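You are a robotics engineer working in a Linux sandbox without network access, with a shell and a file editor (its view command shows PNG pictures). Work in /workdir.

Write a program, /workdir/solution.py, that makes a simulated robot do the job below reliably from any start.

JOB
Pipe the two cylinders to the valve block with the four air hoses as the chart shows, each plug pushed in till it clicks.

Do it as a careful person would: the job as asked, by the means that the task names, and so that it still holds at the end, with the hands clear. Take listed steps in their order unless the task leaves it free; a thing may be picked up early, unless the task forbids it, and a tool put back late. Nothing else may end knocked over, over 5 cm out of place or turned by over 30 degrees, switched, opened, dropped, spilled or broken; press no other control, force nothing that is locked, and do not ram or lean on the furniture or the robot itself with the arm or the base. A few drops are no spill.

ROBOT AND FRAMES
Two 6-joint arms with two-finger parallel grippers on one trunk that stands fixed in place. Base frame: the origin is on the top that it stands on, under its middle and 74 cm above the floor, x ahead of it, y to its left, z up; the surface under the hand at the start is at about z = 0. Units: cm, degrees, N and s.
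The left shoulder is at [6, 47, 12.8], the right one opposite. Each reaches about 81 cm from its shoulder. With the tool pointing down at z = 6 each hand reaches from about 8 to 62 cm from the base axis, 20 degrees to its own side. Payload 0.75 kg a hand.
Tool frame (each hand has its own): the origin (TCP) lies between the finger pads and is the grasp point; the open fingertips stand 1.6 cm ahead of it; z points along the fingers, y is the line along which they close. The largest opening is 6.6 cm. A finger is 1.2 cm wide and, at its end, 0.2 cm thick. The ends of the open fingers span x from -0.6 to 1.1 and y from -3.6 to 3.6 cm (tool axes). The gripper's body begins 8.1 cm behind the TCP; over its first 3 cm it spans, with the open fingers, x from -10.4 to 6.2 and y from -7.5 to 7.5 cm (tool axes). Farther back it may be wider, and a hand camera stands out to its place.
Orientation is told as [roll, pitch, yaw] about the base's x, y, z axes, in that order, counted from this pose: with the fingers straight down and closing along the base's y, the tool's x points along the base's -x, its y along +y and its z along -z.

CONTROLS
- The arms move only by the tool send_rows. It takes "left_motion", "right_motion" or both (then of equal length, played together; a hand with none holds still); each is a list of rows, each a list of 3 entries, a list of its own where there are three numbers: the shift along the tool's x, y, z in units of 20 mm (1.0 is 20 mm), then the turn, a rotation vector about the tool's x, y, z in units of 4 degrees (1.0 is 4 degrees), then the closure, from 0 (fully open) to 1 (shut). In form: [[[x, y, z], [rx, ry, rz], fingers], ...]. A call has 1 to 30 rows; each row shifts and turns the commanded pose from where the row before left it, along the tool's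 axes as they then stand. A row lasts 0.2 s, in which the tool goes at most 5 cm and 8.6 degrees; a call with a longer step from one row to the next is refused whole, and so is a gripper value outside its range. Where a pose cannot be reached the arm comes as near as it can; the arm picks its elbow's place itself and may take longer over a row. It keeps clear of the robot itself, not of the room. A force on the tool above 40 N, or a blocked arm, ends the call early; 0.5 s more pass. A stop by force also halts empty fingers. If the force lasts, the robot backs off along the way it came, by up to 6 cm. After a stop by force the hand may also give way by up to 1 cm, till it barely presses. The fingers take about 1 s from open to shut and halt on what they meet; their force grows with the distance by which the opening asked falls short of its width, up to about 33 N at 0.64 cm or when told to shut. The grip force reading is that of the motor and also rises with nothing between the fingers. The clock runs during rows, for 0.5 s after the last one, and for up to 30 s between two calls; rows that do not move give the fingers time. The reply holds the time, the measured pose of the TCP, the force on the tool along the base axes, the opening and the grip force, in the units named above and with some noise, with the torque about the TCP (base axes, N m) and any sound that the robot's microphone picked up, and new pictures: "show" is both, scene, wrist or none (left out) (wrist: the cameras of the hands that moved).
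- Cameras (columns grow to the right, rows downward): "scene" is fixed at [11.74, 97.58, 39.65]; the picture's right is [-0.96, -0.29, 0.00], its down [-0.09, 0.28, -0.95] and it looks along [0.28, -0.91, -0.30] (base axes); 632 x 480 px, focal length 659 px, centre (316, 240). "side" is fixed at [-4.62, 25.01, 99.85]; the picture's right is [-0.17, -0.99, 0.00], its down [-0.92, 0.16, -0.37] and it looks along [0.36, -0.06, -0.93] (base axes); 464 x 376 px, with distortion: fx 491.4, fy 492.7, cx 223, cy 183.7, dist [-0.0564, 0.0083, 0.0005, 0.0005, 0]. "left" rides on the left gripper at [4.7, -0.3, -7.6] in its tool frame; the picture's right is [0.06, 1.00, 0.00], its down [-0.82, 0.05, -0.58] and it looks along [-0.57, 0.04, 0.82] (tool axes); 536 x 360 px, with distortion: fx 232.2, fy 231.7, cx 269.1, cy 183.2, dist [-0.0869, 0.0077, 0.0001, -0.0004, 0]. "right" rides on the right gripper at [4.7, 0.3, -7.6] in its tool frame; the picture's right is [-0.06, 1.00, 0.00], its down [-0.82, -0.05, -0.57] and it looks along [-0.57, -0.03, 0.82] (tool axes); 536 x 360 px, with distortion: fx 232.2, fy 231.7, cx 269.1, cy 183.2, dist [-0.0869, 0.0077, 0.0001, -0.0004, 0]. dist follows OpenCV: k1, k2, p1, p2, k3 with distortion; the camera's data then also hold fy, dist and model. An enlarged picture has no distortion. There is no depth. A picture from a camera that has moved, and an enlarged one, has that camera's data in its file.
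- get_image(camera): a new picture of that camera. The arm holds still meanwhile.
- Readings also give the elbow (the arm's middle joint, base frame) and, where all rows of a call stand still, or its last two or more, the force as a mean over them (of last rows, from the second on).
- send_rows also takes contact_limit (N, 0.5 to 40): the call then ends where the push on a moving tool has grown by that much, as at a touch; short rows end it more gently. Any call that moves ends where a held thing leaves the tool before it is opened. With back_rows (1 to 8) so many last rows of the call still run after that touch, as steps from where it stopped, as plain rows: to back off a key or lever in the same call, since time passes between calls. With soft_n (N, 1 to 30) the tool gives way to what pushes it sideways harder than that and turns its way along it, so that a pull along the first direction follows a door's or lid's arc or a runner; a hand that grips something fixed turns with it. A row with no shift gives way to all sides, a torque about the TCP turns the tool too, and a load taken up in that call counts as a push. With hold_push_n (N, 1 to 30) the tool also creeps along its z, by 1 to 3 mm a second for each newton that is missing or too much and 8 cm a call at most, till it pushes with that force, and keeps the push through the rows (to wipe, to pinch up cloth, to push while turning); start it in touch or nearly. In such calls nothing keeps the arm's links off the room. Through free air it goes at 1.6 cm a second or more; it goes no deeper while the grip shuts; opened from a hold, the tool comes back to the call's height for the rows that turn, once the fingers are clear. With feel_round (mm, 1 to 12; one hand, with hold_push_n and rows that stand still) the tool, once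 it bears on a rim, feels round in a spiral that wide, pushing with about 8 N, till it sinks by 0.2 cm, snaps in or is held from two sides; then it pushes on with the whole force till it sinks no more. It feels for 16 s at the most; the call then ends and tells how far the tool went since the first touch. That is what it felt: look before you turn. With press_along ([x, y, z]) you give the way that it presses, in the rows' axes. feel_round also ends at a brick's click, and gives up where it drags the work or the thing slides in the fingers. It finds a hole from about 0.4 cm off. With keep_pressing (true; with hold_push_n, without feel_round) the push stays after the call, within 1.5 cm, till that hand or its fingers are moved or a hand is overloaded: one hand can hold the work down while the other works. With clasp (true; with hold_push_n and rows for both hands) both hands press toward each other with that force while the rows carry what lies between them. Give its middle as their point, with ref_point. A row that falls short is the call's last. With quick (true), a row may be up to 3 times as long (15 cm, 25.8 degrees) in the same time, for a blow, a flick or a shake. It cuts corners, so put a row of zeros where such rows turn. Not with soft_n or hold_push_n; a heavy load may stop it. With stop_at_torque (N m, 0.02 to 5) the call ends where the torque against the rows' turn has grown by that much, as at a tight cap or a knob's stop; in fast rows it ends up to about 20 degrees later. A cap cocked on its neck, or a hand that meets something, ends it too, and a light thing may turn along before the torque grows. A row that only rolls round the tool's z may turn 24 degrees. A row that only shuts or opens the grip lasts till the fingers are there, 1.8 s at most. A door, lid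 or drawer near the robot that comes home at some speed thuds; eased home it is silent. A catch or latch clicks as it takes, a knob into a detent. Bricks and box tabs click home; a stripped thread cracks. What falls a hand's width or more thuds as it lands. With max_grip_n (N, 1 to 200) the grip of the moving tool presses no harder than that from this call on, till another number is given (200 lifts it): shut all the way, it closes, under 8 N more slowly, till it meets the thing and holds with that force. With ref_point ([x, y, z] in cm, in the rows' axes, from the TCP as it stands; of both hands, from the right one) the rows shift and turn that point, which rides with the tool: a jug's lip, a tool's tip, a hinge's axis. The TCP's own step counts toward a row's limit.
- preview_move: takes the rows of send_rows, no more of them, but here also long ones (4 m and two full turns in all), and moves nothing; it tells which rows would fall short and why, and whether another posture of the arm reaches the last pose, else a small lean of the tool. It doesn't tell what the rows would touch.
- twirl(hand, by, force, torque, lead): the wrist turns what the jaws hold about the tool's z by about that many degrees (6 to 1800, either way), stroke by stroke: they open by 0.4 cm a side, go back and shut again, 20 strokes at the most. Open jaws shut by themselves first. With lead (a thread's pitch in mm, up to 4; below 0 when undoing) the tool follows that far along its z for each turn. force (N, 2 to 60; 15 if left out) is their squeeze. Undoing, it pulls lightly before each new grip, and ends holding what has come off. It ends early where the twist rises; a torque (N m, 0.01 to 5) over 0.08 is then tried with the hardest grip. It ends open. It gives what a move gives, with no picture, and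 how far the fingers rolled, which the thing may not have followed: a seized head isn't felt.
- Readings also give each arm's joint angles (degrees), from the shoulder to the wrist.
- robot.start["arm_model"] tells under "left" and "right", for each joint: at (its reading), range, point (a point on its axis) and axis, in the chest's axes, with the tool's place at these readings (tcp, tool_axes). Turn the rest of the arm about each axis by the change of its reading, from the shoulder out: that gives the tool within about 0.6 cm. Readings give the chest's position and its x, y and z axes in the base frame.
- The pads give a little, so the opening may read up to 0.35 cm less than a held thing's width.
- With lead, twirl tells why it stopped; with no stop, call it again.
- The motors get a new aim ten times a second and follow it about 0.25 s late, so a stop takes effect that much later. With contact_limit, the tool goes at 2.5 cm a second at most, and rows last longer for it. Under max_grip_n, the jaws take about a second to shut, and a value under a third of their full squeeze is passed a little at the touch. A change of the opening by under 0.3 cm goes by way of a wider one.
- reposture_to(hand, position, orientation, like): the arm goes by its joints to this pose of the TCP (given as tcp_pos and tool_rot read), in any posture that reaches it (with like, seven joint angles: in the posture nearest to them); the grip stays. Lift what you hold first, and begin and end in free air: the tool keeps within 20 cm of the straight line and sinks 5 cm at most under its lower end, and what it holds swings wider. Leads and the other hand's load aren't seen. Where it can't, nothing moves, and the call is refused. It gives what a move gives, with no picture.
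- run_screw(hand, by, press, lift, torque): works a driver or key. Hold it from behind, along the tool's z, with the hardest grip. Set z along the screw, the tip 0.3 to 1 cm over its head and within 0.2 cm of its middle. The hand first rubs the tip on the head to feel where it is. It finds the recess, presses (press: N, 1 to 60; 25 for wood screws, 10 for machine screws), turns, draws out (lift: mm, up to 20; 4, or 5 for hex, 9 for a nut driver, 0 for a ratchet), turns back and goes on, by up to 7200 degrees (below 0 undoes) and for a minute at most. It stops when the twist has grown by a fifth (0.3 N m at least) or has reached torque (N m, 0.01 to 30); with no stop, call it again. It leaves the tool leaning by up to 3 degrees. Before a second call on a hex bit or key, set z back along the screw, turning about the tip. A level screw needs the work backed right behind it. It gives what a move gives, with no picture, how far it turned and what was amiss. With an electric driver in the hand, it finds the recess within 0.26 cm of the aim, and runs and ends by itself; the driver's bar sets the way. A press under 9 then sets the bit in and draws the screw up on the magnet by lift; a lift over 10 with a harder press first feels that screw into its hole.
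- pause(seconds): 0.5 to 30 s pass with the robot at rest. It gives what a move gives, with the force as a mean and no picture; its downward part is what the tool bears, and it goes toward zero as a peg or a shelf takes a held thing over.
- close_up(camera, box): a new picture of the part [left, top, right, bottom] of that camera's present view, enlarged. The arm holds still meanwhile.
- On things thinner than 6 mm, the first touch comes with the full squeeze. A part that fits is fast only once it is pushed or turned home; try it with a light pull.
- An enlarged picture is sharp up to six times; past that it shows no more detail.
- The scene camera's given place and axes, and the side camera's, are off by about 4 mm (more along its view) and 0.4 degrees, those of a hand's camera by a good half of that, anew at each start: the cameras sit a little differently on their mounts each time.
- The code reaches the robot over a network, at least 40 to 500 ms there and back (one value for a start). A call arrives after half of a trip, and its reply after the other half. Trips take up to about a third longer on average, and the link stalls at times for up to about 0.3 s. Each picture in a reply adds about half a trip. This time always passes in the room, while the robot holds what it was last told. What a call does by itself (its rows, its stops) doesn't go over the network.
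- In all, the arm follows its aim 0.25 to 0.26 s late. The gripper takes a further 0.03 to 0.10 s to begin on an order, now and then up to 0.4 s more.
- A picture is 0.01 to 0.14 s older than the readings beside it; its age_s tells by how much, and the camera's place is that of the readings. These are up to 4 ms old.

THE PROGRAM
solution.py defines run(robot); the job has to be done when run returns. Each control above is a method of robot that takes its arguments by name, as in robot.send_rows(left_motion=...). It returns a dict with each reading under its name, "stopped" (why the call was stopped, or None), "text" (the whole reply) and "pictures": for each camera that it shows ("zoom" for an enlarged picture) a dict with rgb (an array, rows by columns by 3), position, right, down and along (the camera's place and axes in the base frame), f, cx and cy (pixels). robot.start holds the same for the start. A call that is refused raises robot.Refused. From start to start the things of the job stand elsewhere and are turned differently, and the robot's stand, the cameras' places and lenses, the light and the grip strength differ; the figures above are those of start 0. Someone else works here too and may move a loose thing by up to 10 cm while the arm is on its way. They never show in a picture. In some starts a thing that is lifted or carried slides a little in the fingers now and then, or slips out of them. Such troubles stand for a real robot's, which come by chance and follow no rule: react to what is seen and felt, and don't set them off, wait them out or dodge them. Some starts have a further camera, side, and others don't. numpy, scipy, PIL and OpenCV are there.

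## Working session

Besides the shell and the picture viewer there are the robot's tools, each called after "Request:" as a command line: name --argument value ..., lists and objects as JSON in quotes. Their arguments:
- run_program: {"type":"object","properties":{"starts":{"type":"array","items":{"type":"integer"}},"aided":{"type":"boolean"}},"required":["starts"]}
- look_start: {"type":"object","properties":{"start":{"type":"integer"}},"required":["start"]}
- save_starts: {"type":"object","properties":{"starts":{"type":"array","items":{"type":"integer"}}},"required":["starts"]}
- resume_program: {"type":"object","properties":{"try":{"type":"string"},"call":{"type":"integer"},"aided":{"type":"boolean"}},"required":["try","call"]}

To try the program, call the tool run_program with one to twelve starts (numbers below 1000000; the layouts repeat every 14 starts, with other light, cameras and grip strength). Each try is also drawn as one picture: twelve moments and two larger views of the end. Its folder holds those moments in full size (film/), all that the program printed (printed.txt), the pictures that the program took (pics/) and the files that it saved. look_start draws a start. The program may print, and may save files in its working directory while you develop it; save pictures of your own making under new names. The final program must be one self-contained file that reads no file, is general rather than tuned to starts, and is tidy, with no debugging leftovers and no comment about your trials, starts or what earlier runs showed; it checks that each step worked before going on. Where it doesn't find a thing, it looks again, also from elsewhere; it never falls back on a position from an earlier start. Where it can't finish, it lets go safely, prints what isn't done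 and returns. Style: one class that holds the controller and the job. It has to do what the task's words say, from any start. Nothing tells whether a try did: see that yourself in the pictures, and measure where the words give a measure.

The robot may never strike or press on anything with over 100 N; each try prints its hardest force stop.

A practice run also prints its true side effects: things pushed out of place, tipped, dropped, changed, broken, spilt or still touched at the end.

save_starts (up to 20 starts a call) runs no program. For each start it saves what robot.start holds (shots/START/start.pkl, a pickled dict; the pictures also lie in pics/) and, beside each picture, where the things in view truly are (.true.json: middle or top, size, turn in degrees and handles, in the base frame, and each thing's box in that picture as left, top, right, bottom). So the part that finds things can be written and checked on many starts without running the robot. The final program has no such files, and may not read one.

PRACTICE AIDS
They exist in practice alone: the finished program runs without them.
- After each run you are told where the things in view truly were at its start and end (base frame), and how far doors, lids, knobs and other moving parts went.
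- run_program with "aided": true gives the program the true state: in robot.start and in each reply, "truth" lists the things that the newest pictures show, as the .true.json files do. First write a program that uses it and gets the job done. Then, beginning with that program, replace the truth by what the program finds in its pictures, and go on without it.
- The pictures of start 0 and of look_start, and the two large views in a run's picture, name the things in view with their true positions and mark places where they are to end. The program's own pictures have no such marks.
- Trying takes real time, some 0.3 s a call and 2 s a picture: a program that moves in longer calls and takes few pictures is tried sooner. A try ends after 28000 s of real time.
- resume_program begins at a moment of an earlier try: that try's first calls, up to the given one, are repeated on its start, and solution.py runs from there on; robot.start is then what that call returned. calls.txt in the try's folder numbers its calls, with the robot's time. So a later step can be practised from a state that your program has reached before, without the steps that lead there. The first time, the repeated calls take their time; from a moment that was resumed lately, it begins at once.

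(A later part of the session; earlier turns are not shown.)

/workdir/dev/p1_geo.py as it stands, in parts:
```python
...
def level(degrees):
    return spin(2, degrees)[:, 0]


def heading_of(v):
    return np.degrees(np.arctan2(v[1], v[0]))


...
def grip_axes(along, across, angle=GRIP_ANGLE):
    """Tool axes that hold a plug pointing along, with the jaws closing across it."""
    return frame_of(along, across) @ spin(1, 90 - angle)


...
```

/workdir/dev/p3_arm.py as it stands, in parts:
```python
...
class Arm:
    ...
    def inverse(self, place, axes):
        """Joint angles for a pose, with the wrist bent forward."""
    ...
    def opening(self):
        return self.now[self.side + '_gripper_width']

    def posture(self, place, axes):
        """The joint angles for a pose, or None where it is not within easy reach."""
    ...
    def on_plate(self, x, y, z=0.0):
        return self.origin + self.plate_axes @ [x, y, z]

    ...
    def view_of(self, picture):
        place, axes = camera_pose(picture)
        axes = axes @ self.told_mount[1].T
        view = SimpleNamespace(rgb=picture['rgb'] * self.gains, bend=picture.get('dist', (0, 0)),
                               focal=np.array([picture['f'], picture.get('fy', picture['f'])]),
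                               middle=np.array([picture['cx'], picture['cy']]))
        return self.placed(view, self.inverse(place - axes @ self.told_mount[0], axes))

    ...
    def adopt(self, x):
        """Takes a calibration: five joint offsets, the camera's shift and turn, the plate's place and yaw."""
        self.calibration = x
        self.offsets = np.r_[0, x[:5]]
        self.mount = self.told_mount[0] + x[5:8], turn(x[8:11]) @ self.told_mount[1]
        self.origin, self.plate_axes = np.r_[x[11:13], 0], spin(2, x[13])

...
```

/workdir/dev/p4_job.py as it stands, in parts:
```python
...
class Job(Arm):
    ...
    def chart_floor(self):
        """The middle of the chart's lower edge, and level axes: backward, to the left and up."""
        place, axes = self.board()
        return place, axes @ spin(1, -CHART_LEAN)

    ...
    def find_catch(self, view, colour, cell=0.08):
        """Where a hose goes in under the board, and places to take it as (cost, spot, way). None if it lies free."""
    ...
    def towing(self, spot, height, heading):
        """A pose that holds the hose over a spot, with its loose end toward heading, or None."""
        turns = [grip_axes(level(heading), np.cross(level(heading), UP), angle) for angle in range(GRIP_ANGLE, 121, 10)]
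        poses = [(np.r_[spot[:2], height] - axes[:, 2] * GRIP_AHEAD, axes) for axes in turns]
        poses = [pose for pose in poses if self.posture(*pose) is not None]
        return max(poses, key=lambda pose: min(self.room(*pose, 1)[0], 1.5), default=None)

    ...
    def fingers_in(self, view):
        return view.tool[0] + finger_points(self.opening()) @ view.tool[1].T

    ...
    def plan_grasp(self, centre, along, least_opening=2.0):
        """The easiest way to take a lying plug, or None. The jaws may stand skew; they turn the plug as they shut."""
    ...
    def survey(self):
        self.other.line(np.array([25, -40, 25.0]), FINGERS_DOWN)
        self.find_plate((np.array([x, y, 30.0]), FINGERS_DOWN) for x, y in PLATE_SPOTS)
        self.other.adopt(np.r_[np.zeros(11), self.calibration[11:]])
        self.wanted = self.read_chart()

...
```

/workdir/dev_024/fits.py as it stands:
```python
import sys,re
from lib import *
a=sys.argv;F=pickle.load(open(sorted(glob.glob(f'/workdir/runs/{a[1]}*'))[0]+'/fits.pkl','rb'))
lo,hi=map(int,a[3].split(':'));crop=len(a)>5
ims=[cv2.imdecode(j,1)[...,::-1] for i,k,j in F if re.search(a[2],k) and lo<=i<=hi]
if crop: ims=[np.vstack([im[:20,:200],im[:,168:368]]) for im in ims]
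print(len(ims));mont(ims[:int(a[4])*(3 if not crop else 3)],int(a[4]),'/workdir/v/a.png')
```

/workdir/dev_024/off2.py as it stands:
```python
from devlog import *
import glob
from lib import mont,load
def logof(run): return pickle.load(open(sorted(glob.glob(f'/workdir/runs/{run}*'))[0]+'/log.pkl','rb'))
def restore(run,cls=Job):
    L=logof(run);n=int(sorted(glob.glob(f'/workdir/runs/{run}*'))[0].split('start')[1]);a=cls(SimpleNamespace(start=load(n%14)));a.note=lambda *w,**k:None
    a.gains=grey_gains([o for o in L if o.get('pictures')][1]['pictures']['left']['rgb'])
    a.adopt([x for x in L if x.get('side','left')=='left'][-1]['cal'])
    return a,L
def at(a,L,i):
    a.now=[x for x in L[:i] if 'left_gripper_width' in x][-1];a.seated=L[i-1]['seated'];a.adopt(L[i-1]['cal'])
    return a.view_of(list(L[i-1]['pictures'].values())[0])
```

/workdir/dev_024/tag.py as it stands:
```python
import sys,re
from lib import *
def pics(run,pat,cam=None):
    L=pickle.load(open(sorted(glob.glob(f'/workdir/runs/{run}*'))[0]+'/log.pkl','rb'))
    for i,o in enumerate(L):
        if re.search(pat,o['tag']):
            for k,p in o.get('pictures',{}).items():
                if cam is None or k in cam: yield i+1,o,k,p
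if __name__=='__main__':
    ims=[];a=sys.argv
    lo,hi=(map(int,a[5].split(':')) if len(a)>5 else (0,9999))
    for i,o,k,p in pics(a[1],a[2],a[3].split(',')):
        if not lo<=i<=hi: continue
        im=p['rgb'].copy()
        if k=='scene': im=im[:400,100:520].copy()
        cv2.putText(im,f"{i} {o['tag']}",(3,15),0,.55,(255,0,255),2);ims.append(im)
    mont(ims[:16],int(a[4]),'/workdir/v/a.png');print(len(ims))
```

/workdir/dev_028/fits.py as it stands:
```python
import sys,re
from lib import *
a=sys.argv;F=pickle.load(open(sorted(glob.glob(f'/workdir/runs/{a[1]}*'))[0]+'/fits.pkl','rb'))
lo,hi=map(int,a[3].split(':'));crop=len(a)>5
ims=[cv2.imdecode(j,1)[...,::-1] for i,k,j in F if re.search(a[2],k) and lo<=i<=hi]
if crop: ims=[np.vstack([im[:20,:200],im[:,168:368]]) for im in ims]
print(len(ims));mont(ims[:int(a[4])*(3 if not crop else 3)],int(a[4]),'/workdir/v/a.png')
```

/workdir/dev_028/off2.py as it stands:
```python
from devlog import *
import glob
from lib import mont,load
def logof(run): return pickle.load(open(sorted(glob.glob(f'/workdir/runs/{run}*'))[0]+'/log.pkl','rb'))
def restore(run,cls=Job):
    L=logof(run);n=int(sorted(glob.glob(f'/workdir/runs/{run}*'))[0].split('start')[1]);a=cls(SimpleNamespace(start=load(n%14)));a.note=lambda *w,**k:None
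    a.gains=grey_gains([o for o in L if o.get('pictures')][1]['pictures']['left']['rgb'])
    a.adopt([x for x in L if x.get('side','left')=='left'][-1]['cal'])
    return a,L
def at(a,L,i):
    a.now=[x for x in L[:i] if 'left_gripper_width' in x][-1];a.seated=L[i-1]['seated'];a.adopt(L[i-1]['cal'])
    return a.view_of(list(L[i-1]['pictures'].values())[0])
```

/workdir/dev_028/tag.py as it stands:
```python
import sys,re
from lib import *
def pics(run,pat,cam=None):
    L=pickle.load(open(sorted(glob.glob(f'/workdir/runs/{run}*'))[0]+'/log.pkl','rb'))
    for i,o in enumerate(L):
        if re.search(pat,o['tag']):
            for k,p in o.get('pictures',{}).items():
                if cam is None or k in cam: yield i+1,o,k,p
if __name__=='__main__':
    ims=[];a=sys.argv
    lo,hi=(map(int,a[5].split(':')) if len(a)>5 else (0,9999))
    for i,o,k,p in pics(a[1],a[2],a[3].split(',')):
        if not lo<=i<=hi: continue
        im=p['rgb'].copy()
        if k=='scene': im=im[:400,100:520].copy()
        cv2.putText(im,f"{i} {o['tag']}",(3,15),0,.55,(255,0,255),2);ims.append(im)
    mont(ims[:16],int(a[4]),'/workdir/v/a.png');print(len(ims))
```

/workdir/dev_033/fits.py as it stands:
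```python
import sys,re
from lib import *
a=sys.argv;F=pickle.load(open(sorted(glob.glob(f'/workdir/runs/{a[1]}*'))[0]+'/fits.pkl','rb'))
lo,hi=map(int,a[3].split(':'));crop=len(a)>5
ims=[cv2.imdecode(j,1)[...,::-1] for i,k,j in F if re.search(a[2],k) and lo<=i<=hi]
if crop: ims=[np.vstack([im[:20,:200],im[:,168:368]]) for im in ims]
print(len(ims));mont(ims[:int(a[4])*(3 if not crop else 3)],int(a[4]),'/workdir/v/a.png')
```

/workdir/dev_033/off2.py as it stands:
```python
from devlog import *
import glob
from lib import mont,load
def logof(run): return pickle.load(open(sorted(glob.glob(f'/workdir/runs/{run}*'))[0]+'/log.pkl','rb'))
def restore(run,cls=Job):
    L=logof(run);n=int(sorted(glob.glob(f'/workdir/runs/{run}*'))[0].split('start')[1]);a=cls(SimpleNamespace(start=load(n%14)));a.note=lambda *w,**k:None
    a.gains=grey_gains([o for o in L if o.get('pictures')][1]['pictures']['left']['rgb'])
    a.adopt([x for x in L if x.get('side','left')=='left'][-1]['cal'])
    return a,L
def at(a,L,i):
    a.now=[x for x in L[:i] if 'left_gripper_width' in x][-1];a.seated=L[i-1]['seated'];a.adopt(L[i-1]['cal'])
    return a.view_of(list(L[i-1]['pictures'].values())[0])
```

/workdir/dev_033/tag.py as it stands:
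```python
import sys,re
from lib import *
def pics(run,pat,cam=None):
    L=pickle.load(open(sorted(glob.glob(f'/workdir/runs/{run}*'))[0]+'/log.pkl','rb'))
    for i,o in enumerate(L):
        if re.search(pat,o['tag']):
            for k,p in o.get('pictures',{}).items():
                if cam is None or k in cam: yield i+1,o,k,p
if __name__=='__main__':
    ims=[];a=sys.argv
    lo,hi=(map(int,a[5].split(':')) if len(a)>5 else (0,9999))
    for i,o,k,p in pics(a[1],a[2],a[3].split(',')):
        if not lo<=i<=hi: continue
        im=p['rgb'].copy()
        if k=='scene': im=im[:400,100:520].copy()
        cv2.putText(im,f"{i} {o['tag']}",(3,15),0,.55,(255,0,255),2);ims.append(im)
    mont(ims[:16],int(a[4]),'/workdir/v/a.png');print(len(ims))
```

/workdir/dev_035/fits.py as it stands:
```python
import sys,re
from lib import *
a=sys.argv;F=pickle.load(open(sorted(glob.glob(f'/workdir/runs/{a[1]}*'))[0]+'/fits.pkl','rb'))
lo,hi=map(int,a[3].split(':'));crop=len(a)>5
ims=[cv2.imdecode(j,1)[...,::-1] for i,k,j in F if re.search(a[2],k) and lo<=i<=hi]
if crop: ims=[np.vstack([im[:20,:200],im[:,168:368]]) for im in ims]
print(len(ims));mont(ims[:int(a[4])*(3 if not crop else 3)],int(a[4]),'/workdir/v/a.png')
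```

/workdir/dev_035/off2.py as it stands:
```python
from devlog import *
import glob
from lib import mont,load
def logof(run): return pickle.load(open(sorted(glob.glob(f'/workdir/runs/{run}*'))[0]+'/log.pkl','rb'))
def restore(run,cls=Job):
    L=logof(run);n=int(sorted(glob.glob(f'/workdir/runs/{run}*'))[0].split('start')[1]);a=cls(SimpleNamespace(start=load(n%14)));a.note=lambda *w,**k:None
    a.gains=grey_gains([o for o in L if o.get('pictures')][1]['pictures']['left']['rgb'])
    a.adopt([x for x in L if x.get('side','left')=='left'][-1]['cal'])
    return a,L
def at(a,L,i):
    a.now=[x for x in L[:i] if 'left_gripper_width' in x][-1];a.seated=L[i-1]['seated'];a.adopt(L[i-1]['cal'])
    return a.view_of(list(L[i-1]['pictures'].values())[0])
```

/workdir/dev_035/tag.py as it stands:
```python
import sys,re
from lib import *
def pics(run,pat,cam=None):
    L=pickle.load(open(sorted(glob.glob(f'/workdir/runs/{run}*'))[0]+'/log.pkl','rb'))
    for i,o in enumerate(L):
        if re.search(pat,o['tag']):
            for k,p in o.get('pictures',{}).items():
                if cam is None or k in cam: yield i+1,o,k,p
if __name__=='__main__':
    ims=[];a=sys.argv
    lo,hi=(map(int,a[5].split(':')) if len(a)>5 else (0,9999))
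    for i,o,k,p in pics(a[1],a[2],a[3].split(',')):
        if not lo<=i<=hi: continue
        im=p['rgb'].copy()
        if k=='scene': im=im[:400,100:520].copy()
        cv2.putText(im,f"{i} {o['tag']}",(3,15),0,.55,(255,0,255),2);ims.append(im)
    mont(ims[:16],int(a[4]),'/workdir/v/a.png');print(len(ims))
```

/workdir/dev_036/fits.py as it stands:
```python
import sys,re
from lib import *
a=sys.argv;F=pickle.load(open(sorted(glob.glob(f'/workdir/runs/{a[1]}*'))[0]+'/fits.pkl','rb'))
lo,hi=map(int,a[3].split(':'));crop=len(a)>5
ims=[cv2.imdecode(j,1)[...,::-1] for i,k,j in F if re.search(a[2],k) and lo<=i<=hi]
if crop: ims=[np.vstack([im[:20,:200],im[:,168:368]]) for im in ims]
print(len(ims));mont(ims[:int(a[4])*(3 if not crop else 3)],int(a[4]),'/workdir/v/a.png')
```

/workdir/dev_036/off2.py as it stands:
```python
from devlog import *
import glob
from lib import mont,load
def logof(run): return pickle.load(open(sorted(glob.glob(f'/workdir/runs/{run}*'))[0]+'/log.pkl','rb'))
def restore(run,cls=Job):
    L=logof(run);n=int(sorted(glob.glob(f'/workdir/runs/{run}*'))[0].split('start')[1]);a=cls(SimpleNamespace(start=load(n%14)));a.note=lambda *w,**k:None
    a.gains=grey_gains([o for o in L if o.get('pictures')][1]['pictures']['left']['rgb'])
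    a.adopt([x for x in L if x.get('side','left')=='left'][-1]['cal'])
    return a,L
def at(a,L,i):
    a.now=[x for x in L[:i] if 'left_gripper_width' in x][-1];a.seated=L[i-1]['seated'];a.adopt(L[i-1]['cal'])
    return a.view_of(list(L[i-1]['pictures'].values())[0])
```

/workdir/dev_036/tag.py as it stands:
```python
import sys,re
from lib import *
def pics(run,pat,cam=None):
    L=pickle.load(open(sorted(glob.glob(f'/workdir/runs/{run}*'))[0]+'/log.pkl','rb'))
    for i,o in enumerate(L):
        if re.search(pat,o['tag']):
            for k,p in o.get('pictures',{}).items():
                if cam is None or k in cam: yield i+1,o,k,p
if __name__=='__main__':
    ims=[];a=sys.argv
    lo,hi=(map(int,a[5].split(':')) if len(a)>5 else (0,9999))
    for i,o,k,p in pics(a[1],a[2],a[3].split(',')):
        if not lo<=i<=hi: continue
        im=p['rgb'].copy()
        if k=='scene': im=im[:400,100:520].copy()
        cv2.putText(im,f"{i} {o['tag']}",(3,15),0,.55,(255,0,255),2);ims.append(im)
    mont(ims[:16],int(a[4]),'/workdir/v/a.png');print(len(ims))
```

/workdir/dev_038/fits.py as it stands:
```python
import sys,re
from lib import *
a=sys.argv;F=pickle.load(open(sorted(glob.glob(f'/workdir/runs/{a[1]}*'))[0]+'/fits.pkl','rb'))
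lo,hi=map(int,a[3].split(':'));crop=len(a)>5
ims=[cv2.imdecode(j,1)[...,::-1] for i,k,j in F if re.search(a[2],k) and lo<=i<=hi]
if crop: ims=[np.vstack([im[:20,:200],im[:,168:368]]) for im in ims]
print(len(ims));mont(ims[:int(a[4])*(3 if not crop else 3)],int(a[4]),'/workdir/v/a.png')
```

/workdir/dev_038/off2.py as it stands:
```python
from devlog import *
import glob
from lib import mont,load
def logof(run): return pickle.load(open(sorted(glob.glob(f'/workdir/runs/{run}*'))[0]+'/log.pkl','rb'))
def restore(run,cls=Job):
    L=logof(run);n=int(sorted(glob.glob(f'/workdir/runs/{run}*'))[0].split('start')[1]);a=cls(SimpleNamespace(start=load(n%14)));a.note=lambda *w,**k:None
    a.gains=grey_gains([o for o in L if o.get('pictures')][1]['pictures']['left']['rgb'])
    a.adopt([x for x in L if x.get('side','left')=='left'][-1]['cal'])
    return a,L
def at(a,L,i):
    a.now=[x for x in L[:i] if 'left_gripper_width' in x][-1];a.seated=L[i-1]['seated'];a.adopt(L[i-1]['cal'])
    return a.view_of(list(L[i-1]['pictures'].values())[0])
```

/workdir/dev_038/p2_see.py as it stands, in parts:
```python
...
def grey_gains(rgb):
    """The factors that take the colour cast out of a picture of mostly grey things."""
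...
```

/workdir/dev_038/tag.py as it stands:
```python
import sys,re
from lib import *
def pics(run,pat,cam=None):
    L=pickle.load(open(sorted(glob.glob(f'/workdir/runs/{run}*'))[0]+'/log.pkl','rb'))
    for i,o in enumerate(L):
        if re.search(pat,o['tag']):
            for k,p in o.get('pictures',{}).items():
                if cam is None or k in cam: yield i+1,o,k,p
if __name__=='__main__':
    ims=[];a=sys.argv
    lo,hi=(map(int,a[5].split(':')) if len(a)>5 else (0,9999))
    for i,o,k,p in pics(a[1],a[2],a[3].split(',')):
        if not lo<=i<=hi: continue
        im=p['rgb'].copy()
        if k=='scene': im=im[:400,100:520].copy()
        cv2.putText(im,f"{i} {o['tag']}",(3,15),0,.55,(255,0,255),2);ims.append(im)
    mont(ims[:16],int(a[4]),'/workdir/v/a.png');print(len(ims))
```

```bash
cd /workdir/dev; sed -i 's/SimpleNamespace(start=load(n%14))/SimpleNamespace(start=load(n%14),Refused=ValueError)/' off2.py; cat > holds.py <<'EOF'
from off2 import *
a,L=restore(sys.argv[1]);i=int(sys.argv[2]);r=a.other if L[i-1]['side']=='right' else a
r.adopt(L[i-1]['cal']);r.now=L[i-2];r.chart=L[i]['chart'];r.note=lambda *w,**k:print(w)
r.gains=grey_gains(L[i-1]['pictures'][r.side]['rgb'])
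v=r.view_of(L[i-1]['pictures'][r.side])
entry,holds=r.find_catch(v,sys.argv[3])
print(len(holds))
place,axes=r.chart_floor();ahead=heading_of(axes[:,0]);outward=ahead+r.sign*(90+PULL_ANGLE)
for c,spot,way in holds:
    g=r.plan_grasp(spot+UP*.3,way,1.0)
    reach = np.linalg.norm(spot - entry)
    swing = (heading_of(spot - entry) - outward + 180) % 360 - 180
    steps = [(entry + level(outward + swing * share) * reach * 0.8, reach * 0.3, outward + swing * share) for share in (0.75, 0.4) if abs(swing) > 50]
    steps.append((entry + r.chart_floor()[1] @ [-4.5, r.sign * reach * 0.75, 0], TOW_HEIGHT, outward))
    print(round(c,2),(spot-place)@axes,way,g and (round(g.cost,1),g.skew),[bool(r.towing(*s)) for s in steps])
im,mask,inks=r.dbg
im=np.clip(im,0,255).astype(np.uint8);m=im.copy();m[mask]=(0,255,0)
cv2.imwrite('/workdir/v/a.png',cv2.resize(np.vstack([np.transpose(x,(1,0,2)) for x in (im,m)])[...,::-1],None,fx=1.5,fy=1.5))
EOF
python holds.py 039_start33 36 blue
```

```text
('catch', 1.17, array([ -0.16, -18.96,   0.3 ]))
20
-2.48 [-1.28 -3.78  0.3 ] [0.07 1.   0.  ] (4.2, 0) [False, True, True]
-2.38 [-1.31 -4.03  0.3 ] [0.07 1.   0.  ] (4.2, 0) [False, True, True]
-2.32 [-1.32 -4.25  0.3 ] [0.07 1.   0.  ] (3.3, -12) [False, True, True]
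-2.27 [-1.34 -4.49  0.3 ] [0.08 1.   0.  ] (3.3, -12) [False, True, True]
-2.24 [-1.35 -4.76  0.3 ] [0.07 1.   0.  ] (3.3, -12) [False, True, True]
-2.19 [-1.37 -5.01  0.3 ] [0.07 1.   0.  ] (3.2, 0) [False, True, True]
-2.13 [-1.4  -5.26  0.3 ] [0.07 1.   0.  ] (3.1, 0) [False, True, True]
-2.09 [-1.42 -5.58  0.3 ] [ 0.06  1.   -0.  ] (3.1, 0) [False, True, True]
-2.04 [-1.44 -5.84  0.3 ] [0.07 1.   0.  ] (3.0, -12) [False, True, True]
-2.0 [-1.45 -6.12  0.3 ] [0.08 1.   0.  ] (2.2, -12) [False, True, True]
-1.94 [-1.48 -6.41  0.3 ] [ 0.08  1.   -0.  ] (2.1, -12) [False, True, True]
-1.89 [-1.5  -6.69  0.3 ] [ 0.08  1.   -0.  ] (2.0, -12) [False, True, True]
-1.85 [-1.52 -6.98  0.3 ] [ 0.1  1.  -0. ] (2.0, -12) [False, True, True]
-1.79 [-1.55 -7.26  0.3 ] [0.09 1.   0.  ] (2.0, -12) [False, True, True]
-1.67 [-1.57 -7.54  0.3 ] [0.09 1.   0.  ] (2.0, -12) [False, True, True]
-1.63 [-1.6  -8.39  0.3 ] [0. 1. 0.] (2.0, -12) [False, True, True]
-1.62 [-1.59 -7.82  0.3 ] [ 0.06  1.   -0.  ] (2.0, -12) [False, True, True]
-1.58 [-1.59 -8.09  0.3 ] [0.04 1.   0.  ] (2.0, -12) [False, True, True]
-1.51 [-1.6  -8.74  0.3 ] [-0.04  1.   -0.  ] (2.5, -12) [False, True, True]
-1.48 [-1.59 -9.16  0.3 ] [-0.08  1.   -0.  ] (3.2, -12) [False, True, True]
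```

```bash
cd /workdir/dev; cat >> holds.py <<'EOF'
c,spot,way=holds[0];reach = np.linalg.norm(spot - entry);swing = (heading_of(spot - entry) - outward + 180) % 360 - 180
for share in (.85,.75,.65,.55,.4):
  s,h,hd=(entry + level(outward + swing * share) * reach * 0.8, reach * 0.3, outward + swing * share)
  print(share,hd)
  for angle in (60,90,120):
    ax=grip_axes(level(hd), np.cross(level(hd), UP), angle);p=np.r_[s[:2],h]-ax[:,2]*GRIP_AHEAD
    print('  ',angle,(r.inverse(p,ax)-r.offsets).round(),r.posture(p,ax) is not None)
g=r.plan_grasp(spot+UP*.3,way,1.0);print((r.inverse(g.place,g.axes)-r.offsets).round())
EOF
python holds.py 039_start33 36 blue | tail -22
```

```text
-1.48 [-1.59 -9.16  0.3 ] [-0.08  1.   -0.  ] (3.2, -12) [False, True, True]
0.85 -240.93215060630834
   60 [ -46.   70.   11.  -30.   91. -112.] False
   90 [ -55.   68.   11.   -1.  103. -119.] False
   120 [ -63.   71.   11.   26.  115. -119.] False
0.75 -224.3557109053071
   60 [-46.  70.  11. -32.  99. -98.] False
   90 [ -56.   67.   11.   -1.  103. -103.] False
   120 [ -65.   70.   11.   28.  109. -106.] False
0.65 -207.77927120430581
   60 [-46.  70.  11. -31. 108. -83.] False
   90 [-56.  57.  31.  -1.  94. -87.] True
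   120 [-67.  56.  37.  29.  91. -99.] True
0.55 -191.20283150330457
   60 [-46.  69.  11. -29. 116. -68.] False
   90 [-55.  45.  54.  -1.  83. -69.] True
   120 [-66.  39.  70.  31.  69. -92.] True
0.4 -166.33817195180268
   60 [-46.  63.  24. -19. 119. -39.] True
   90 [-52.  35.  71.  -1.  75. -41.] True
   120 [-61.  23.  97.  31.  44. -71.] True
[ -52.   61.   39.  -13.   45. -138.]
```

```bash
cd /workdir/dev; cat > blk_collect.py <<'EOF'
from off2 import *
import os
ROW={1:18.3,6:18.3,12:18.3,2:28.3,7:28.3,9:28.3,10:28.3}
out=[]
for run in sorted(glob.glob('/workdir/runs/03[4-9]*')):
    run=os.path.basename(run)
    if not os.path.exists(f'/workdir/runs/{run}/log.pkl'): continue
    a,L=restore(run);row=ROW.get(int(run.split('start')[1])%14,23.3)
    for i,o in enumerate(L,1):
        if not o.get('pictures') or o['side']!='left' or i>700: continue
        if not o['tag'].startswith(('measure_lying','find_plug','close_in','fetch')): continue
        v=at(a,L,i);a.chart=o['chart']
        T=[(t['name'].split()[0],a.on_plate(*(np.array(t['centre'])-[row,15,0])),t['yaw'],t['tilt']) for t in o['truth'] if t['name'].endswith('hose plug')]
        v.rgb=v.rgb.astype(np.float16)
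        out.append(dict(run=run,i=i,tag=o['tag'],view=v,truth=T,fingers=a.fingers_in(v),cal=o['cal'],chart=o['chart'],seated=o['seated'],opening=a.opening()))
    print(run,len(out),flush=True)
pickle.dump([o for o in out if o['tag'].startswith('measure')],open('/workdir/lying.pkl','wb'))
pickle.dump([o for o in out if not o['tag'].startswith('measure')],open('/workdir/survey.pkl','wb'))
EOF
timeout 550 python blk_collect.py | tail -1; ls -la ../*.pkl
```

```text
039_start33 1136
-rw-r--r-- 1 agent agent 506346561 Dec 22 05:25 ../lying.pkl
-rw-r--r-- 1 agent agent 807710989 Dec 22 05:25 ../survey.pkl
```

```bash
cd /workdir/dev; awk '/^31[0-9] /,/^33[3] /' ../runs/039_start28/trace.txt | cut -c1-150 | head -50; python fits.py 039_start28 "lying|held" 310:332 3
```

```text
310 lead<press 437.3 [ 6.01 17.63  6.34] F [2.3, -0.5, 19.4] w 1.2   
    > push 18 [-0.14  0.02 -0.95] [-0.08  1.49  0.03  0.23 -0.45 -0.34] True
    > RESULT LID DOWN True [-0.14  0.02 -0.95] [ 0.08  1.42  0.34 -1.91 -0.7   0.31]
311 lead<relax 438.2 [ 6.01 17.63  6.34] F [0.8, 4.3, 1.6] w 1.2   
312 release<insert 439.3 [ 6.11 17.58  6.38] F [1.7, 0.4, -0.4] w 2.39   
313 release<insert 440.6 [ 6.82 21.22  7.47] F [-0.4, -0.5, -3.3] w 2.39   
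314 release<insert 441.9 [ 6.82 21.29 16.42] F [-0.3, 0.5, -3.0] w 2.39   
315 find_plug<connect 447.2 [12.89 18.87 28.69] F [-3.6, 1.0, -2.8] w 6.61   
316 PIC find_plug<connect ('blue', array([ 5.7, 16.5,  5.9]), 4)  
    > plug 0.66 [14.24  6.54] 104 0 False
    > plug 0.63 [ 5.15 26.86] 136 0 False
    > plug 0.61 [15.77  2.35] -64 0 False
    > plug 0.6 [16.83 17.53] 88 0 False
317 find_plug<connect 449.5 [13.84 30.97 27.21] F [5.1, 0.2, 3.0] w 6.61   
318 PIC find_plug<connect ('blue', array([ 5.7, 16.5,  5.9]), 4)  
    > plug 1.09 [14.09 -3.48] -120 0 0.0
    > plug 0.68 [16.85 17.27] 88 0 False
    > plug 0.63 [16.25  1.28] -64 0 False
    > plug 0.56 [13.96  7.4 ] 104 0 False
319 close_in<find_plug 453.6 [14.44 -2.67  8.25] F [-5.3, 4.4, 0.0] w 6.61   
320 PIC close_in<find_plug ('red', array([14.2, -3.3,  0.7]), 90) [([59.8, 14.3, 13.3], -92.0)] 
    > near 1.21 [38.18 12.36  0.65] [-0.62 -0.79  0.  ]
321 PIC measure_lying<close_in ('red', array([14.2, -3.3,  0.7]), 90) [([59.8, 14.3, 13.3], -92.0)] 
    > lying [38.22 12.44  0.53] [-0.57 -0.82 -0.  ] 1.0 clutter [0. 0. 0.]
    > grasp 0.0 0 60
322 take<connect 456.1 [13.9  -2.8   3.86] F [-6.4, 4.8, 5.2] w 2.23   
323 PIC measure_lying<take ('red', array([14.2, -3.3,  0.7]), 90) [([59.8, 14.3, 13.3], -92.0)] 
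    > lying [38.24 12.44  0.62] [-0.57 -0.82 -0.  ] 1.0 clutter [0.15 0.   0.  ]
324 creep<set_down 457.5 [14.3  -2.76  2.85] F [-13.8, 10.7, 4.2] w 2.26   
325 creep<set_down 458.9 [14.56 -2.92  3.  ] F [-12.6, 10.0, 5.3] w 2.27   
326 set_down<take 459.7 [14.51 -2.72  2.27] F [-16.8, 12.0, 6.7] w 2.33   
327 set_down<take 460.6 [14.58 -2.67  1.69] F [-18.5, 13.0, 7.9] w 2.34   
328 set_down<take 461.5 [14.59 -2.68  1.59] F [-18.1, 13.2, 7.9] w 2.34   
    > down [-0.08  0.02 -0.06]
329 take<connect 462.8 [16.28 -2.01  1.61] F [-6.5, 5.3, 2.1] w 1.18   ['heard: pop']
330 take<connect 464.0 [16.34 -2.31  8.09] F [-0.1, 0.5, -2.8] w 1.18   
331 PIC check_hold<take ('red', array([15.7, -3.3,  7.2]), 89) [([59.8, 14.3, 13.3], -92.0)] 
    > held [0.35 0.01 0.19] 58.6 -0.4 0.51 sh [-0.01  0.27]
    > TROUBLE the plug is not held well
332 lead<relax 465.4 [16.35 -2.34  8.22] F [1.0, -0.8, -0.9] w 1.18   
333 let_go<connect_all 472.4 [18.04 32.78 15.4 ] F [1.0, -0.8, 0.9] w 1.18   
3
```

```bash
cd /workdir/dev; python tag.py 039_start28 "." left,zoom 4 314:345
```

```text
10
```

View /workdir/v/a.png

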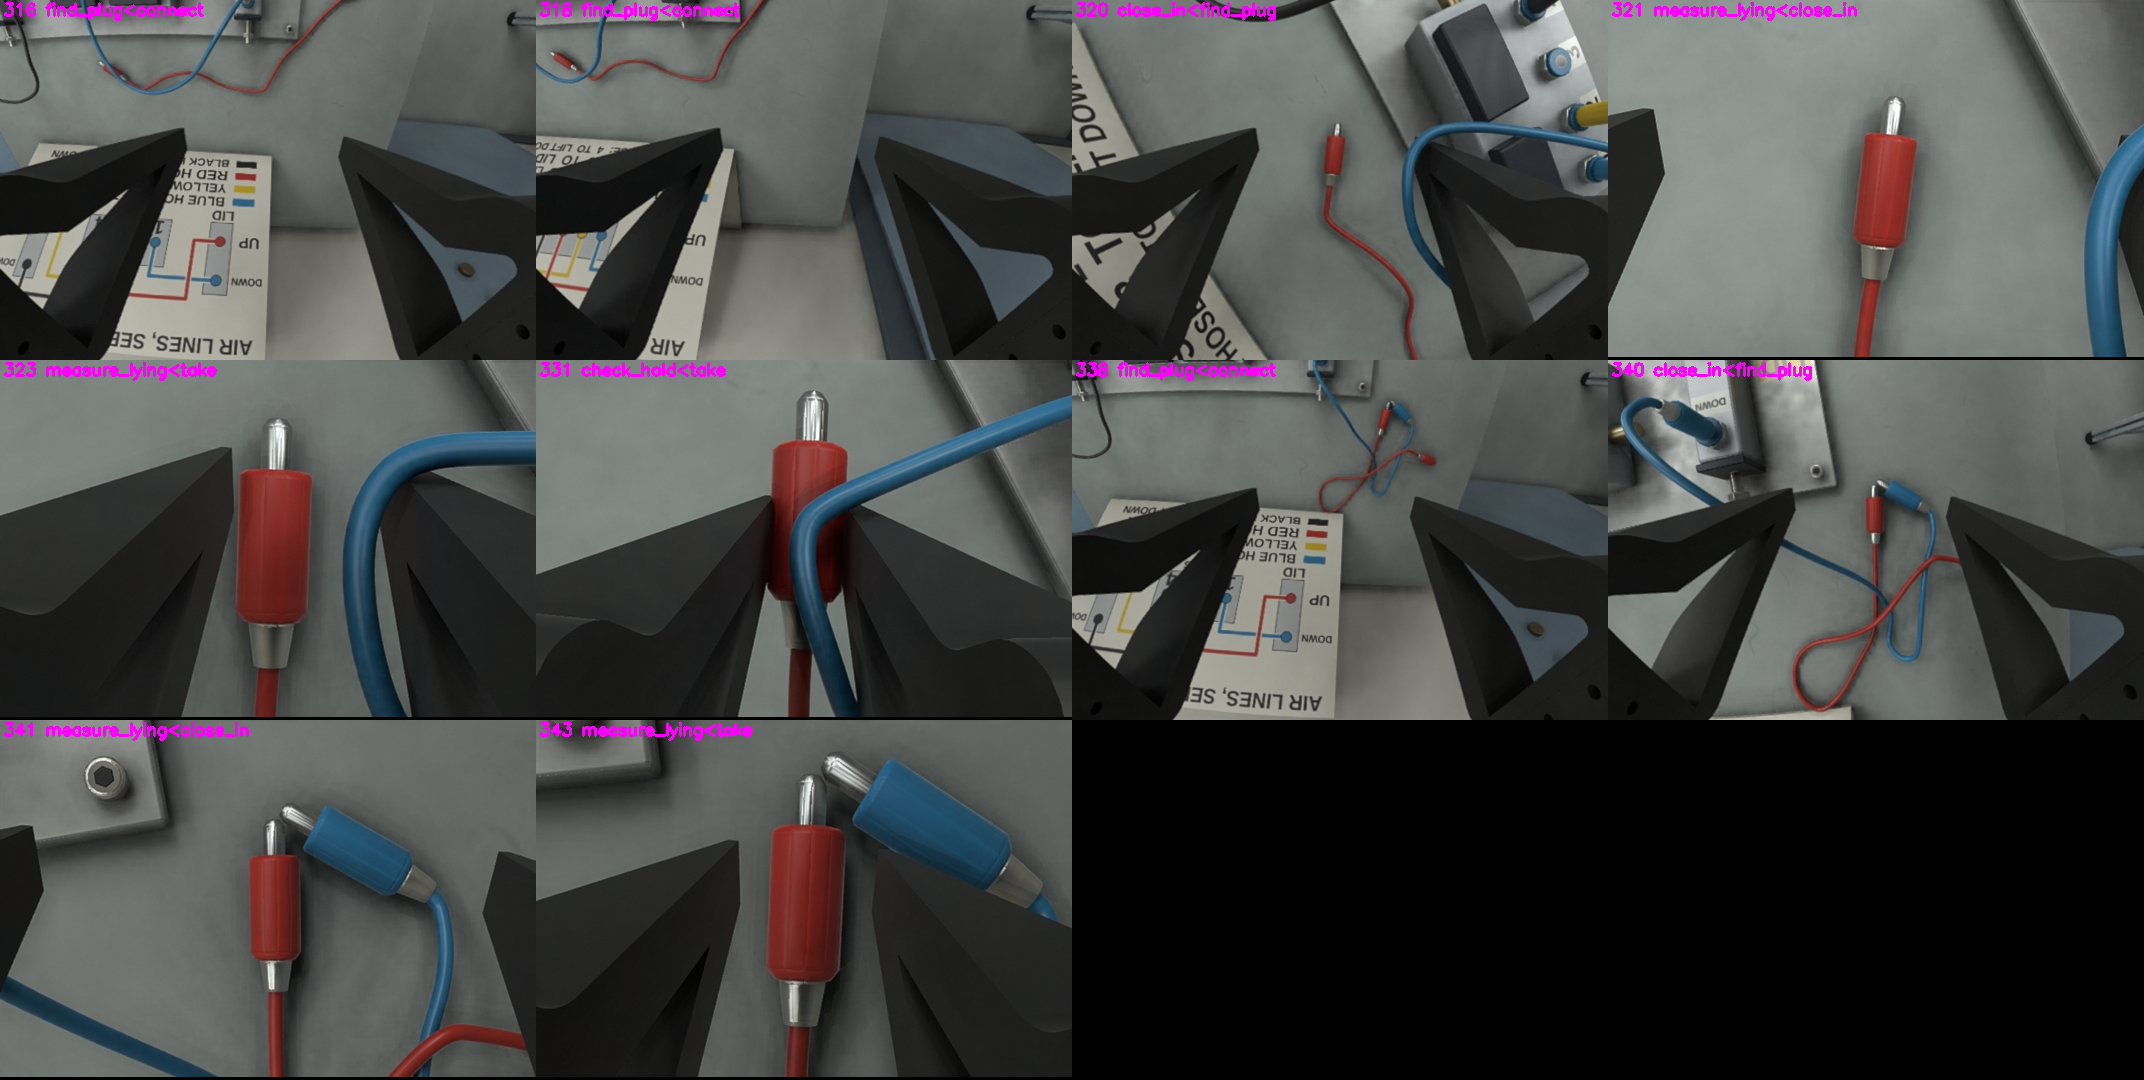

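```bash
cd /workdir/dev; python tag.py 039_start28 "find_plug|check_hold" left,zoom 4 436:640; awk '/^436 /,/^620 /' ../runs/039_start28/trace.txt | grep  "> plug\|PIC find\|> near\|> grasp" | grep -v "plug 0.[56]"| cut -c1-110 | head -50
```

```text
34
445 PIC find_plug<connect ('blue', array([ 5.6, 16.4,  6. ]), 2)  
    > plug 0.74 [7.75 0.54] 0 0 None
447 PIC find_plug<connect ('blue', array([ 5.6, 16.4,  6. ]), 2)  
449 PIC find_plug<connect ('blue', array([7.8, 3. , 4.8]), 68)  
451 PIC find_plug<connect ('red', array([-0.7, 16.5,  5.9]), 2)  
453 PIC find_plug<connect ('black', array([ 0. , -5.5,  5.9]), 2)  
    > plug 0.87 [8.91 3.87] -16 0 None
455 PIC find_plug<connect ('blue', array([ 5.6, 16.4,  6. ]), 2)  
457 PIC find_plug<connect ('yellow', array([0. , 1.7, 5.9]), 3)  
    > plug 0.91 [10.14  2.64] -24 0 None
509 PIC find_plug<connect ('red', array([-0.7, 16.5,  5.9]), 2)  
    > plug 1.07 [17.91 33.71] 152 0 0.0
    > near 1.07 [41.17 49.28  0.65] [-0.81  0.59  0.  ]
    > grasp 0.0 0 60
542 PIC find_plug<connect ('red', array([-0.7, 16.5,  5.9]), 2)  
544 PIC find_plug<connect ('red', array([-0.7, 16.5,  5.9]), 2)  
546 PIC find_plug<connect ('blue', array([7.5, 6.7, 2.8]), 24)  
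548 PIC find_plug<connect ('red', array([-0.7, 16.5,  5.9]), 2)  
550 PIC find_plug<connect ('black', array([ 0. , -5.5,  5.9]), 2)  
552 PIC find_plug<connect ('red', array([-0.7, 16.5,  5.9]), 2)  
554 PIC find_plug<connect ('blue', array([-0.1,  5.4,  5.8]), 3)  
600 PIC find_plug<connect ('red', array([-0.7, 16.5,  5.9]), 2)  
602 PIC find_plug<connect ('red', array([-0.7, 16.5,  5.9]), 2)  
    > plug 0.77 [7.16 5.35] 96 0 None
604 PIC find_plug<connect ('blue', array([7.3, 7.2, 2.9]), 21)  
606 PIC find_plug<connect ('red', array([-0.7, 16.5,  5.9]), 2)  
608 PIC find_plug<connect ('black', array([ 0. , -5.5,  5.9]), 2)  
610 PIC find_plug<connect ('red', array([-0.7, 16.5,  5.9]), 2)  
612 PIC find_plug<connect ('blue', array([0. , 5.3, 5.9]), 4)  
```

View /workdir/v/a.png

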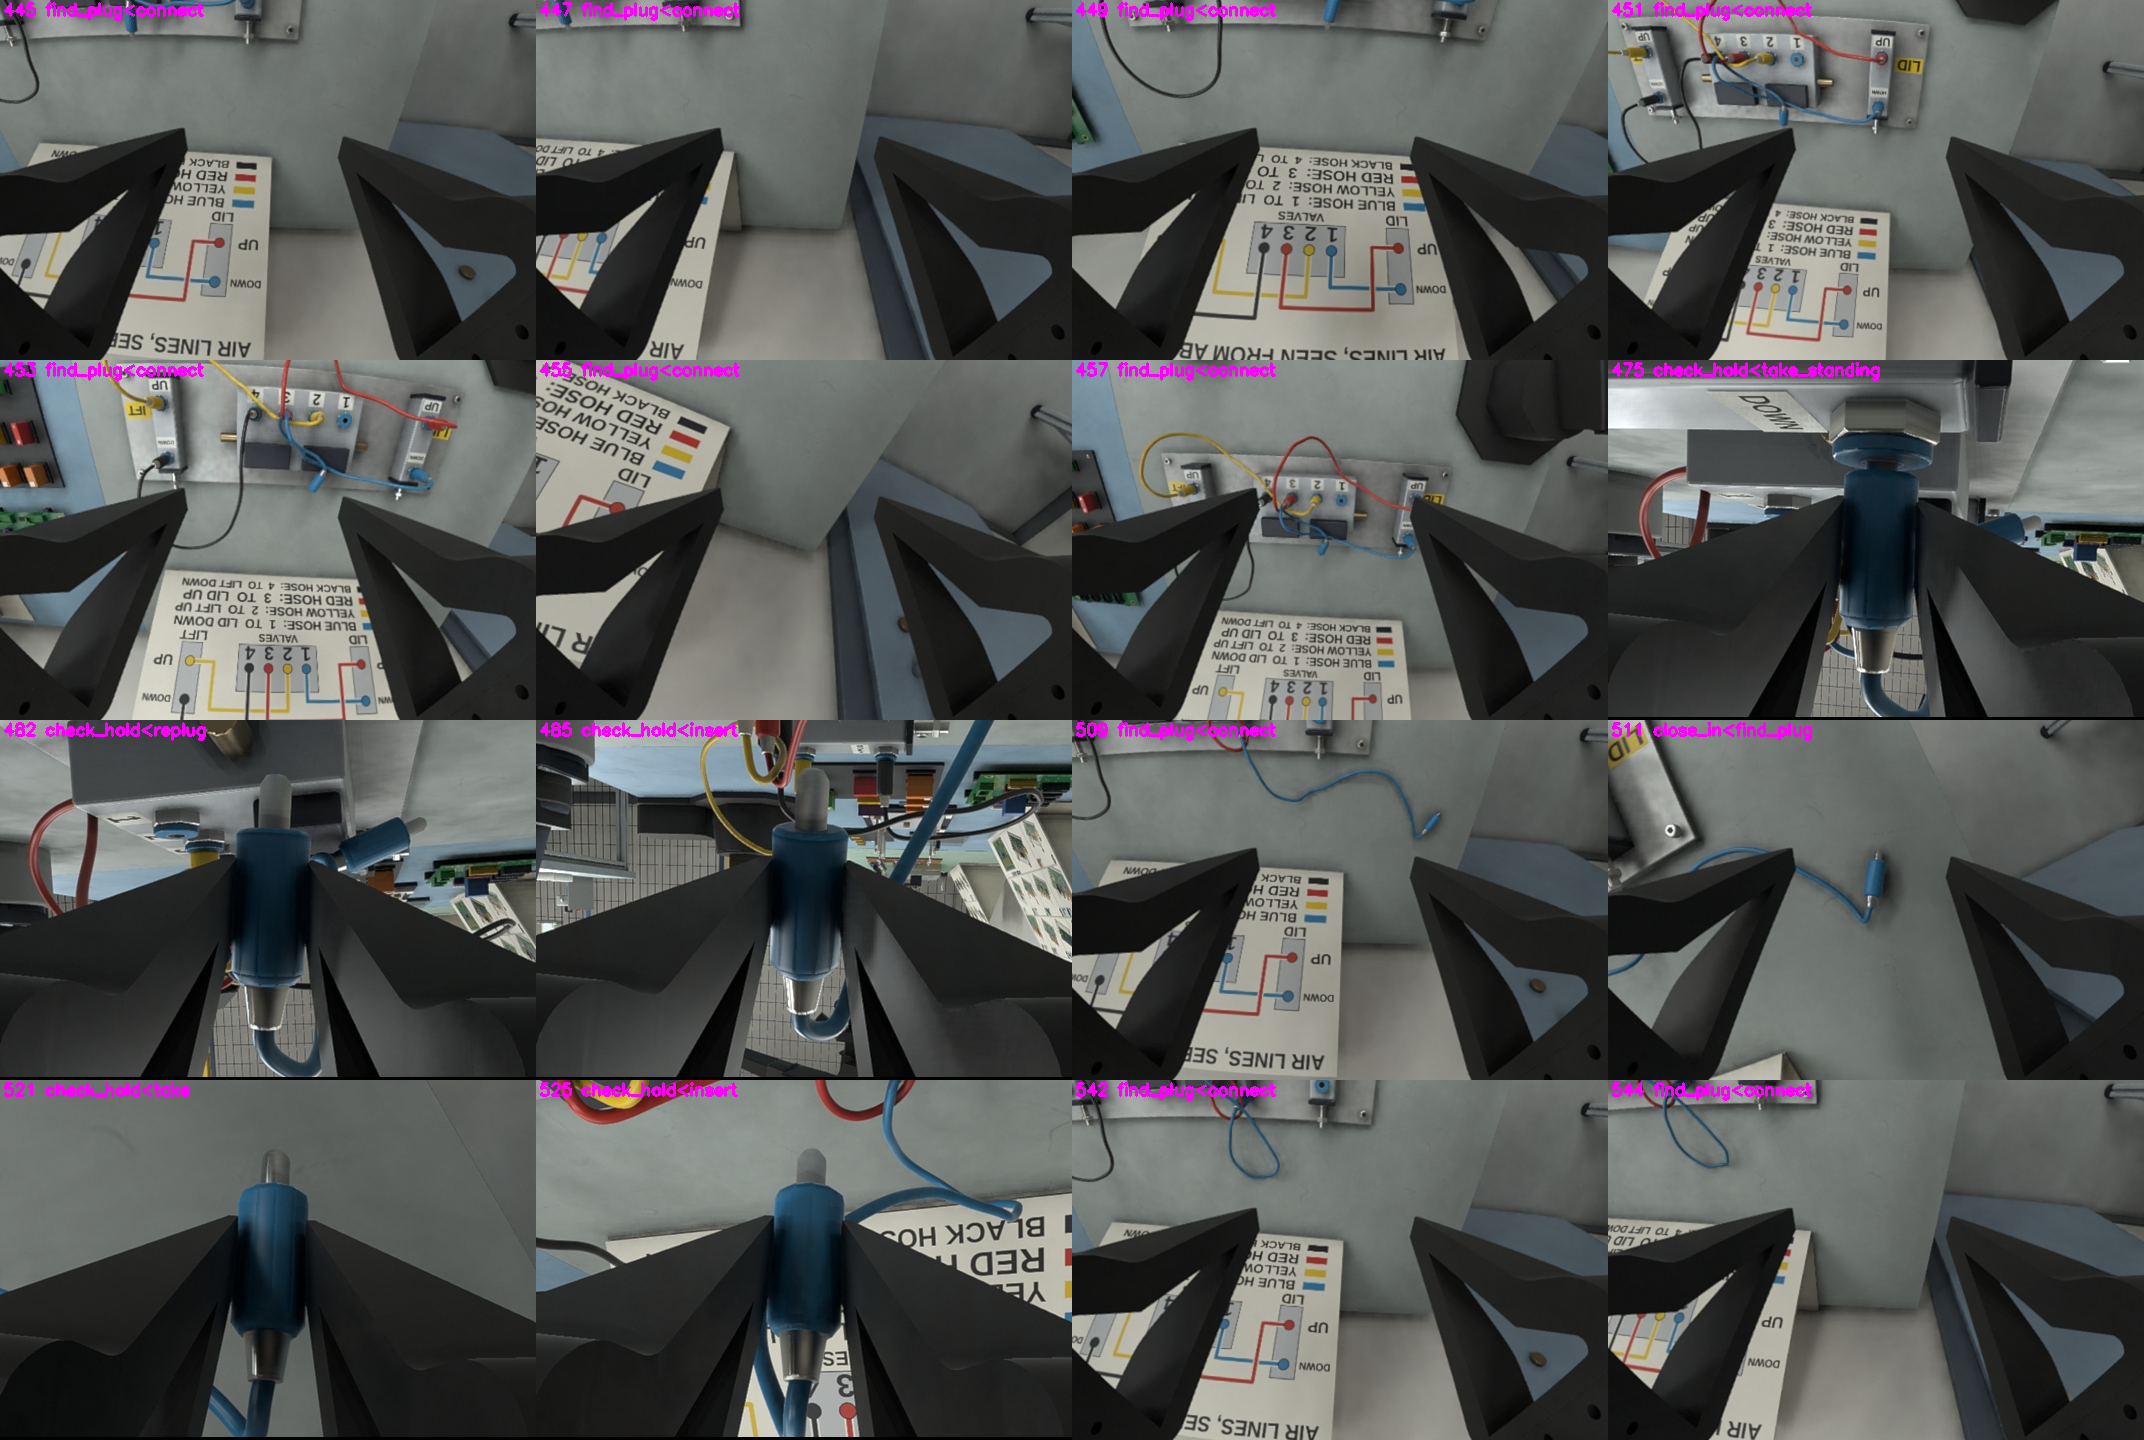

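```bash
cd /workdir/dev; python tag.py 039_start25 "find_plug|check_hold|close_in|caught|sight_port" left,zoom 4 100:182; awk '/^150 /,/^192 /' ../runs/039_start25/trace.txt | cut -c1-130 | grep -v "set_down\|press\|creep" | head -70
```

```text
20
150 release<insert 243.3 [-3.84 -3.82  8.76] F [0.8, -4.6, -2.5] w 2.4   
151 release<insert 244.9 [-3.94 -3.66 17.62] F [1.1, -0.3, -3.0] w 2.4   
152 find_plug<connect 248.5 [13.14 19.25 28.41] F [-4.5, 2.1, -3.5] w 6.6   
153 PIC find_plug<connect ('yellow', array([ 9.5, 21. ,  1.8]), 72)  
    > plug 0.95 [ 9.39 21.14] 88 0 None
154 find_plug<connect 251.1 [13.98 30.82 27.02] F [4.5, -0.6, 3.5] w 6.6   
155 PIC find_plug<connect ('yellow', array([ 9.5, 21. ,  1.8]), 72)  
    > plug 1.0 [ 9.43 20.57] 88 0 None
156 find_plug<connect 254.7 [13.72  3.87 26.56] F [-3.6, 4.8, -4.5] w 6.6   
157 PIC find_plug<connect ('black', array([ 0. , -5.5,  5.9]), 4)  
    > plug 1.14 [ 14.47 -20.29] -72 0 2.0
    > plug 0.82 [ 9.38 21.87] 96 0 None
158 close_in<find_plug 260.1 [ 14.82 -19.47   8.51] F [-4.7, 5.6, -0.3] w 6.6   
159 PIC close_in<find_plug ('yellow', array([ 14.5, -19.9,   0.7]), 90)  
    > near 1.09 [37.67 -4.46  0.65] [ 0.31 -0.95  0.  ]
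160 PIC measure_lying<close_in ('yellow', array([ 14.5, -19.9,   0.7]), 90)  
    > lying [37.69 -4.33  0.71] [ 0.25 -0.97  0.  ] 0.87 clutter [0. 0. 0.]
    > grasp 2.0 -12 60
161 take<connect 263.1 [ 14.27 -19.48   4.15] F [-1.9, 2.1, 2.3] w 2.52   
162 PIC measure_lying<take ('yellow', array([ 14.5, -19.9,   0.7]), 90)  
    > lying [37.73 -4.28  0.74] [ 0.25 -0.97  0.  ] 0.77 clutter [0. 0. 0.]
    > down [ 0.1  -0.09  0.07]
168 take<connect 269.8 [ 14.69 -19.38   1.82] F [-5.0, 4.8, 4.5] w 1.14   
169 take<connect 271.2 [ 15.28 -19.29   7.53] F [1.1, -0.6, -4.0] w 1.14   
170 PIC check_hold<take ('yellow', array([ 15.1, -19.8,   6.4]), 89)  
    > held [-0.15  0.06  0.05] 58.4 0.2 0.44 sh [0.12 0.  ]
171 swing_tail<connect 279.0 [14.83 40.59  4.2 ] F [-3.1, -0.3, -0.3] w 1.14   ['heard: pop, pop']
172 swing_tail<connect 285.9 [16.58 27.47 37.24] F [-3.0, 1.5, -5.4] w 1.14   
173 swing_tail<connect 287.5 [17.83 27.69 36.79] F [-3.1, 1.1, -4.0] w 1.14   
    > entry 2 (0.8962231811371517, -15)
174 insert<connect 292.3 [-2.42  3.11 16.35] F [0.0, -1.5, 1.6] w 1.14   
175 PIC check_hold<insert ('yellow', array([-1.4,  2.8, 15.7]), 3)  
    > held [-0.12  0.06  0.03] 61.5 -0.1 0.41 sh [0.09 0.  ]
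    > entry 2 (0.6861864123268411, -15)
176 insert<connect 294.6 [-1.14  1.97  9.35] F [0.1, -1.3, 1.5] w 1.14   
177 PIC sight_port<insert ('yellow', array([-0.1,  1.5,  8.7]), 1)  
    > held [-0.13  0.06  0.05] 61.1 -0.0 0.48 sh [0.11 0.  ]
    > port [ 0.05  0.16 -0.03] 0.97 tip [-0.02 -0.27  1.95] tilt [  0.76  -0.19 -56.99]
179 PIC sight_port<insert ('yellow', array([0. , 1.6, 7.3]), 2)  
    > held [-0.13  0.06  0.05] 61.0 0.0 0.49 sh [0.11 0.  ]
    > port [ 0.11  0.14 -0.03] 0.93 tip [-0.03 -0.08  0.49] tilt [  1.02   2.3  -56.94]
    > aim [-0.02 -0.04  0.26]
183 enter<insert 301.1 [-1.11  2.02  7.17] F [1.7, -1.2, 4.2] w 1.13   
    > sunk [-0.03  0.01 -0.23]
184 enter<insert 302.1 [-1.1   2.    6.96] F [-1.6, -1.6, 5.7] w 1.13   
    > sunk [-0.01  0.   -0.44]
    > push 8 [ 0.02  0.03 -0.66] [-0.03  0.5   0.05 -0.26 -0.01  0.48] False
    > push 12 [ 0.01  0.04 -0.93] [ 0.01  1.14 -0.02 -0.38  0.03  0.71] False
    > push 15 [ 0.    0.08 -1.19] [ 0.04  1.7  -0.06 -0.42  0.04  1.11] False
    > push 18 [-0.    0.08 -1.21] [ 0.11  1.79 -0.02 -0.52  0.14  1.28] False
    > push 20 [-0.01  0.08 -1.22] [ 0.14  1.83 -0.03 -0.51  0.17  1.26] False
    > push 22 [-0.01  0.08 -1.22] [ 0.18  1.88 -0.   -0.6   0.25  1.41] False
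    > push 24 [-0.02  0.08 -1.23] [ 0.2   1.91 -0.05 -0.5   0.27  1.51] False
    > RESULT 2 False [-0.02  0.08 -1.23] [-0.2   2.45  1.37  3.01 -1.55 -1.46]
192 lead<relax 310.0 [-1.09  2.04  6.21] F [-3.0, 2.7, 4.6] w 1.14   
```

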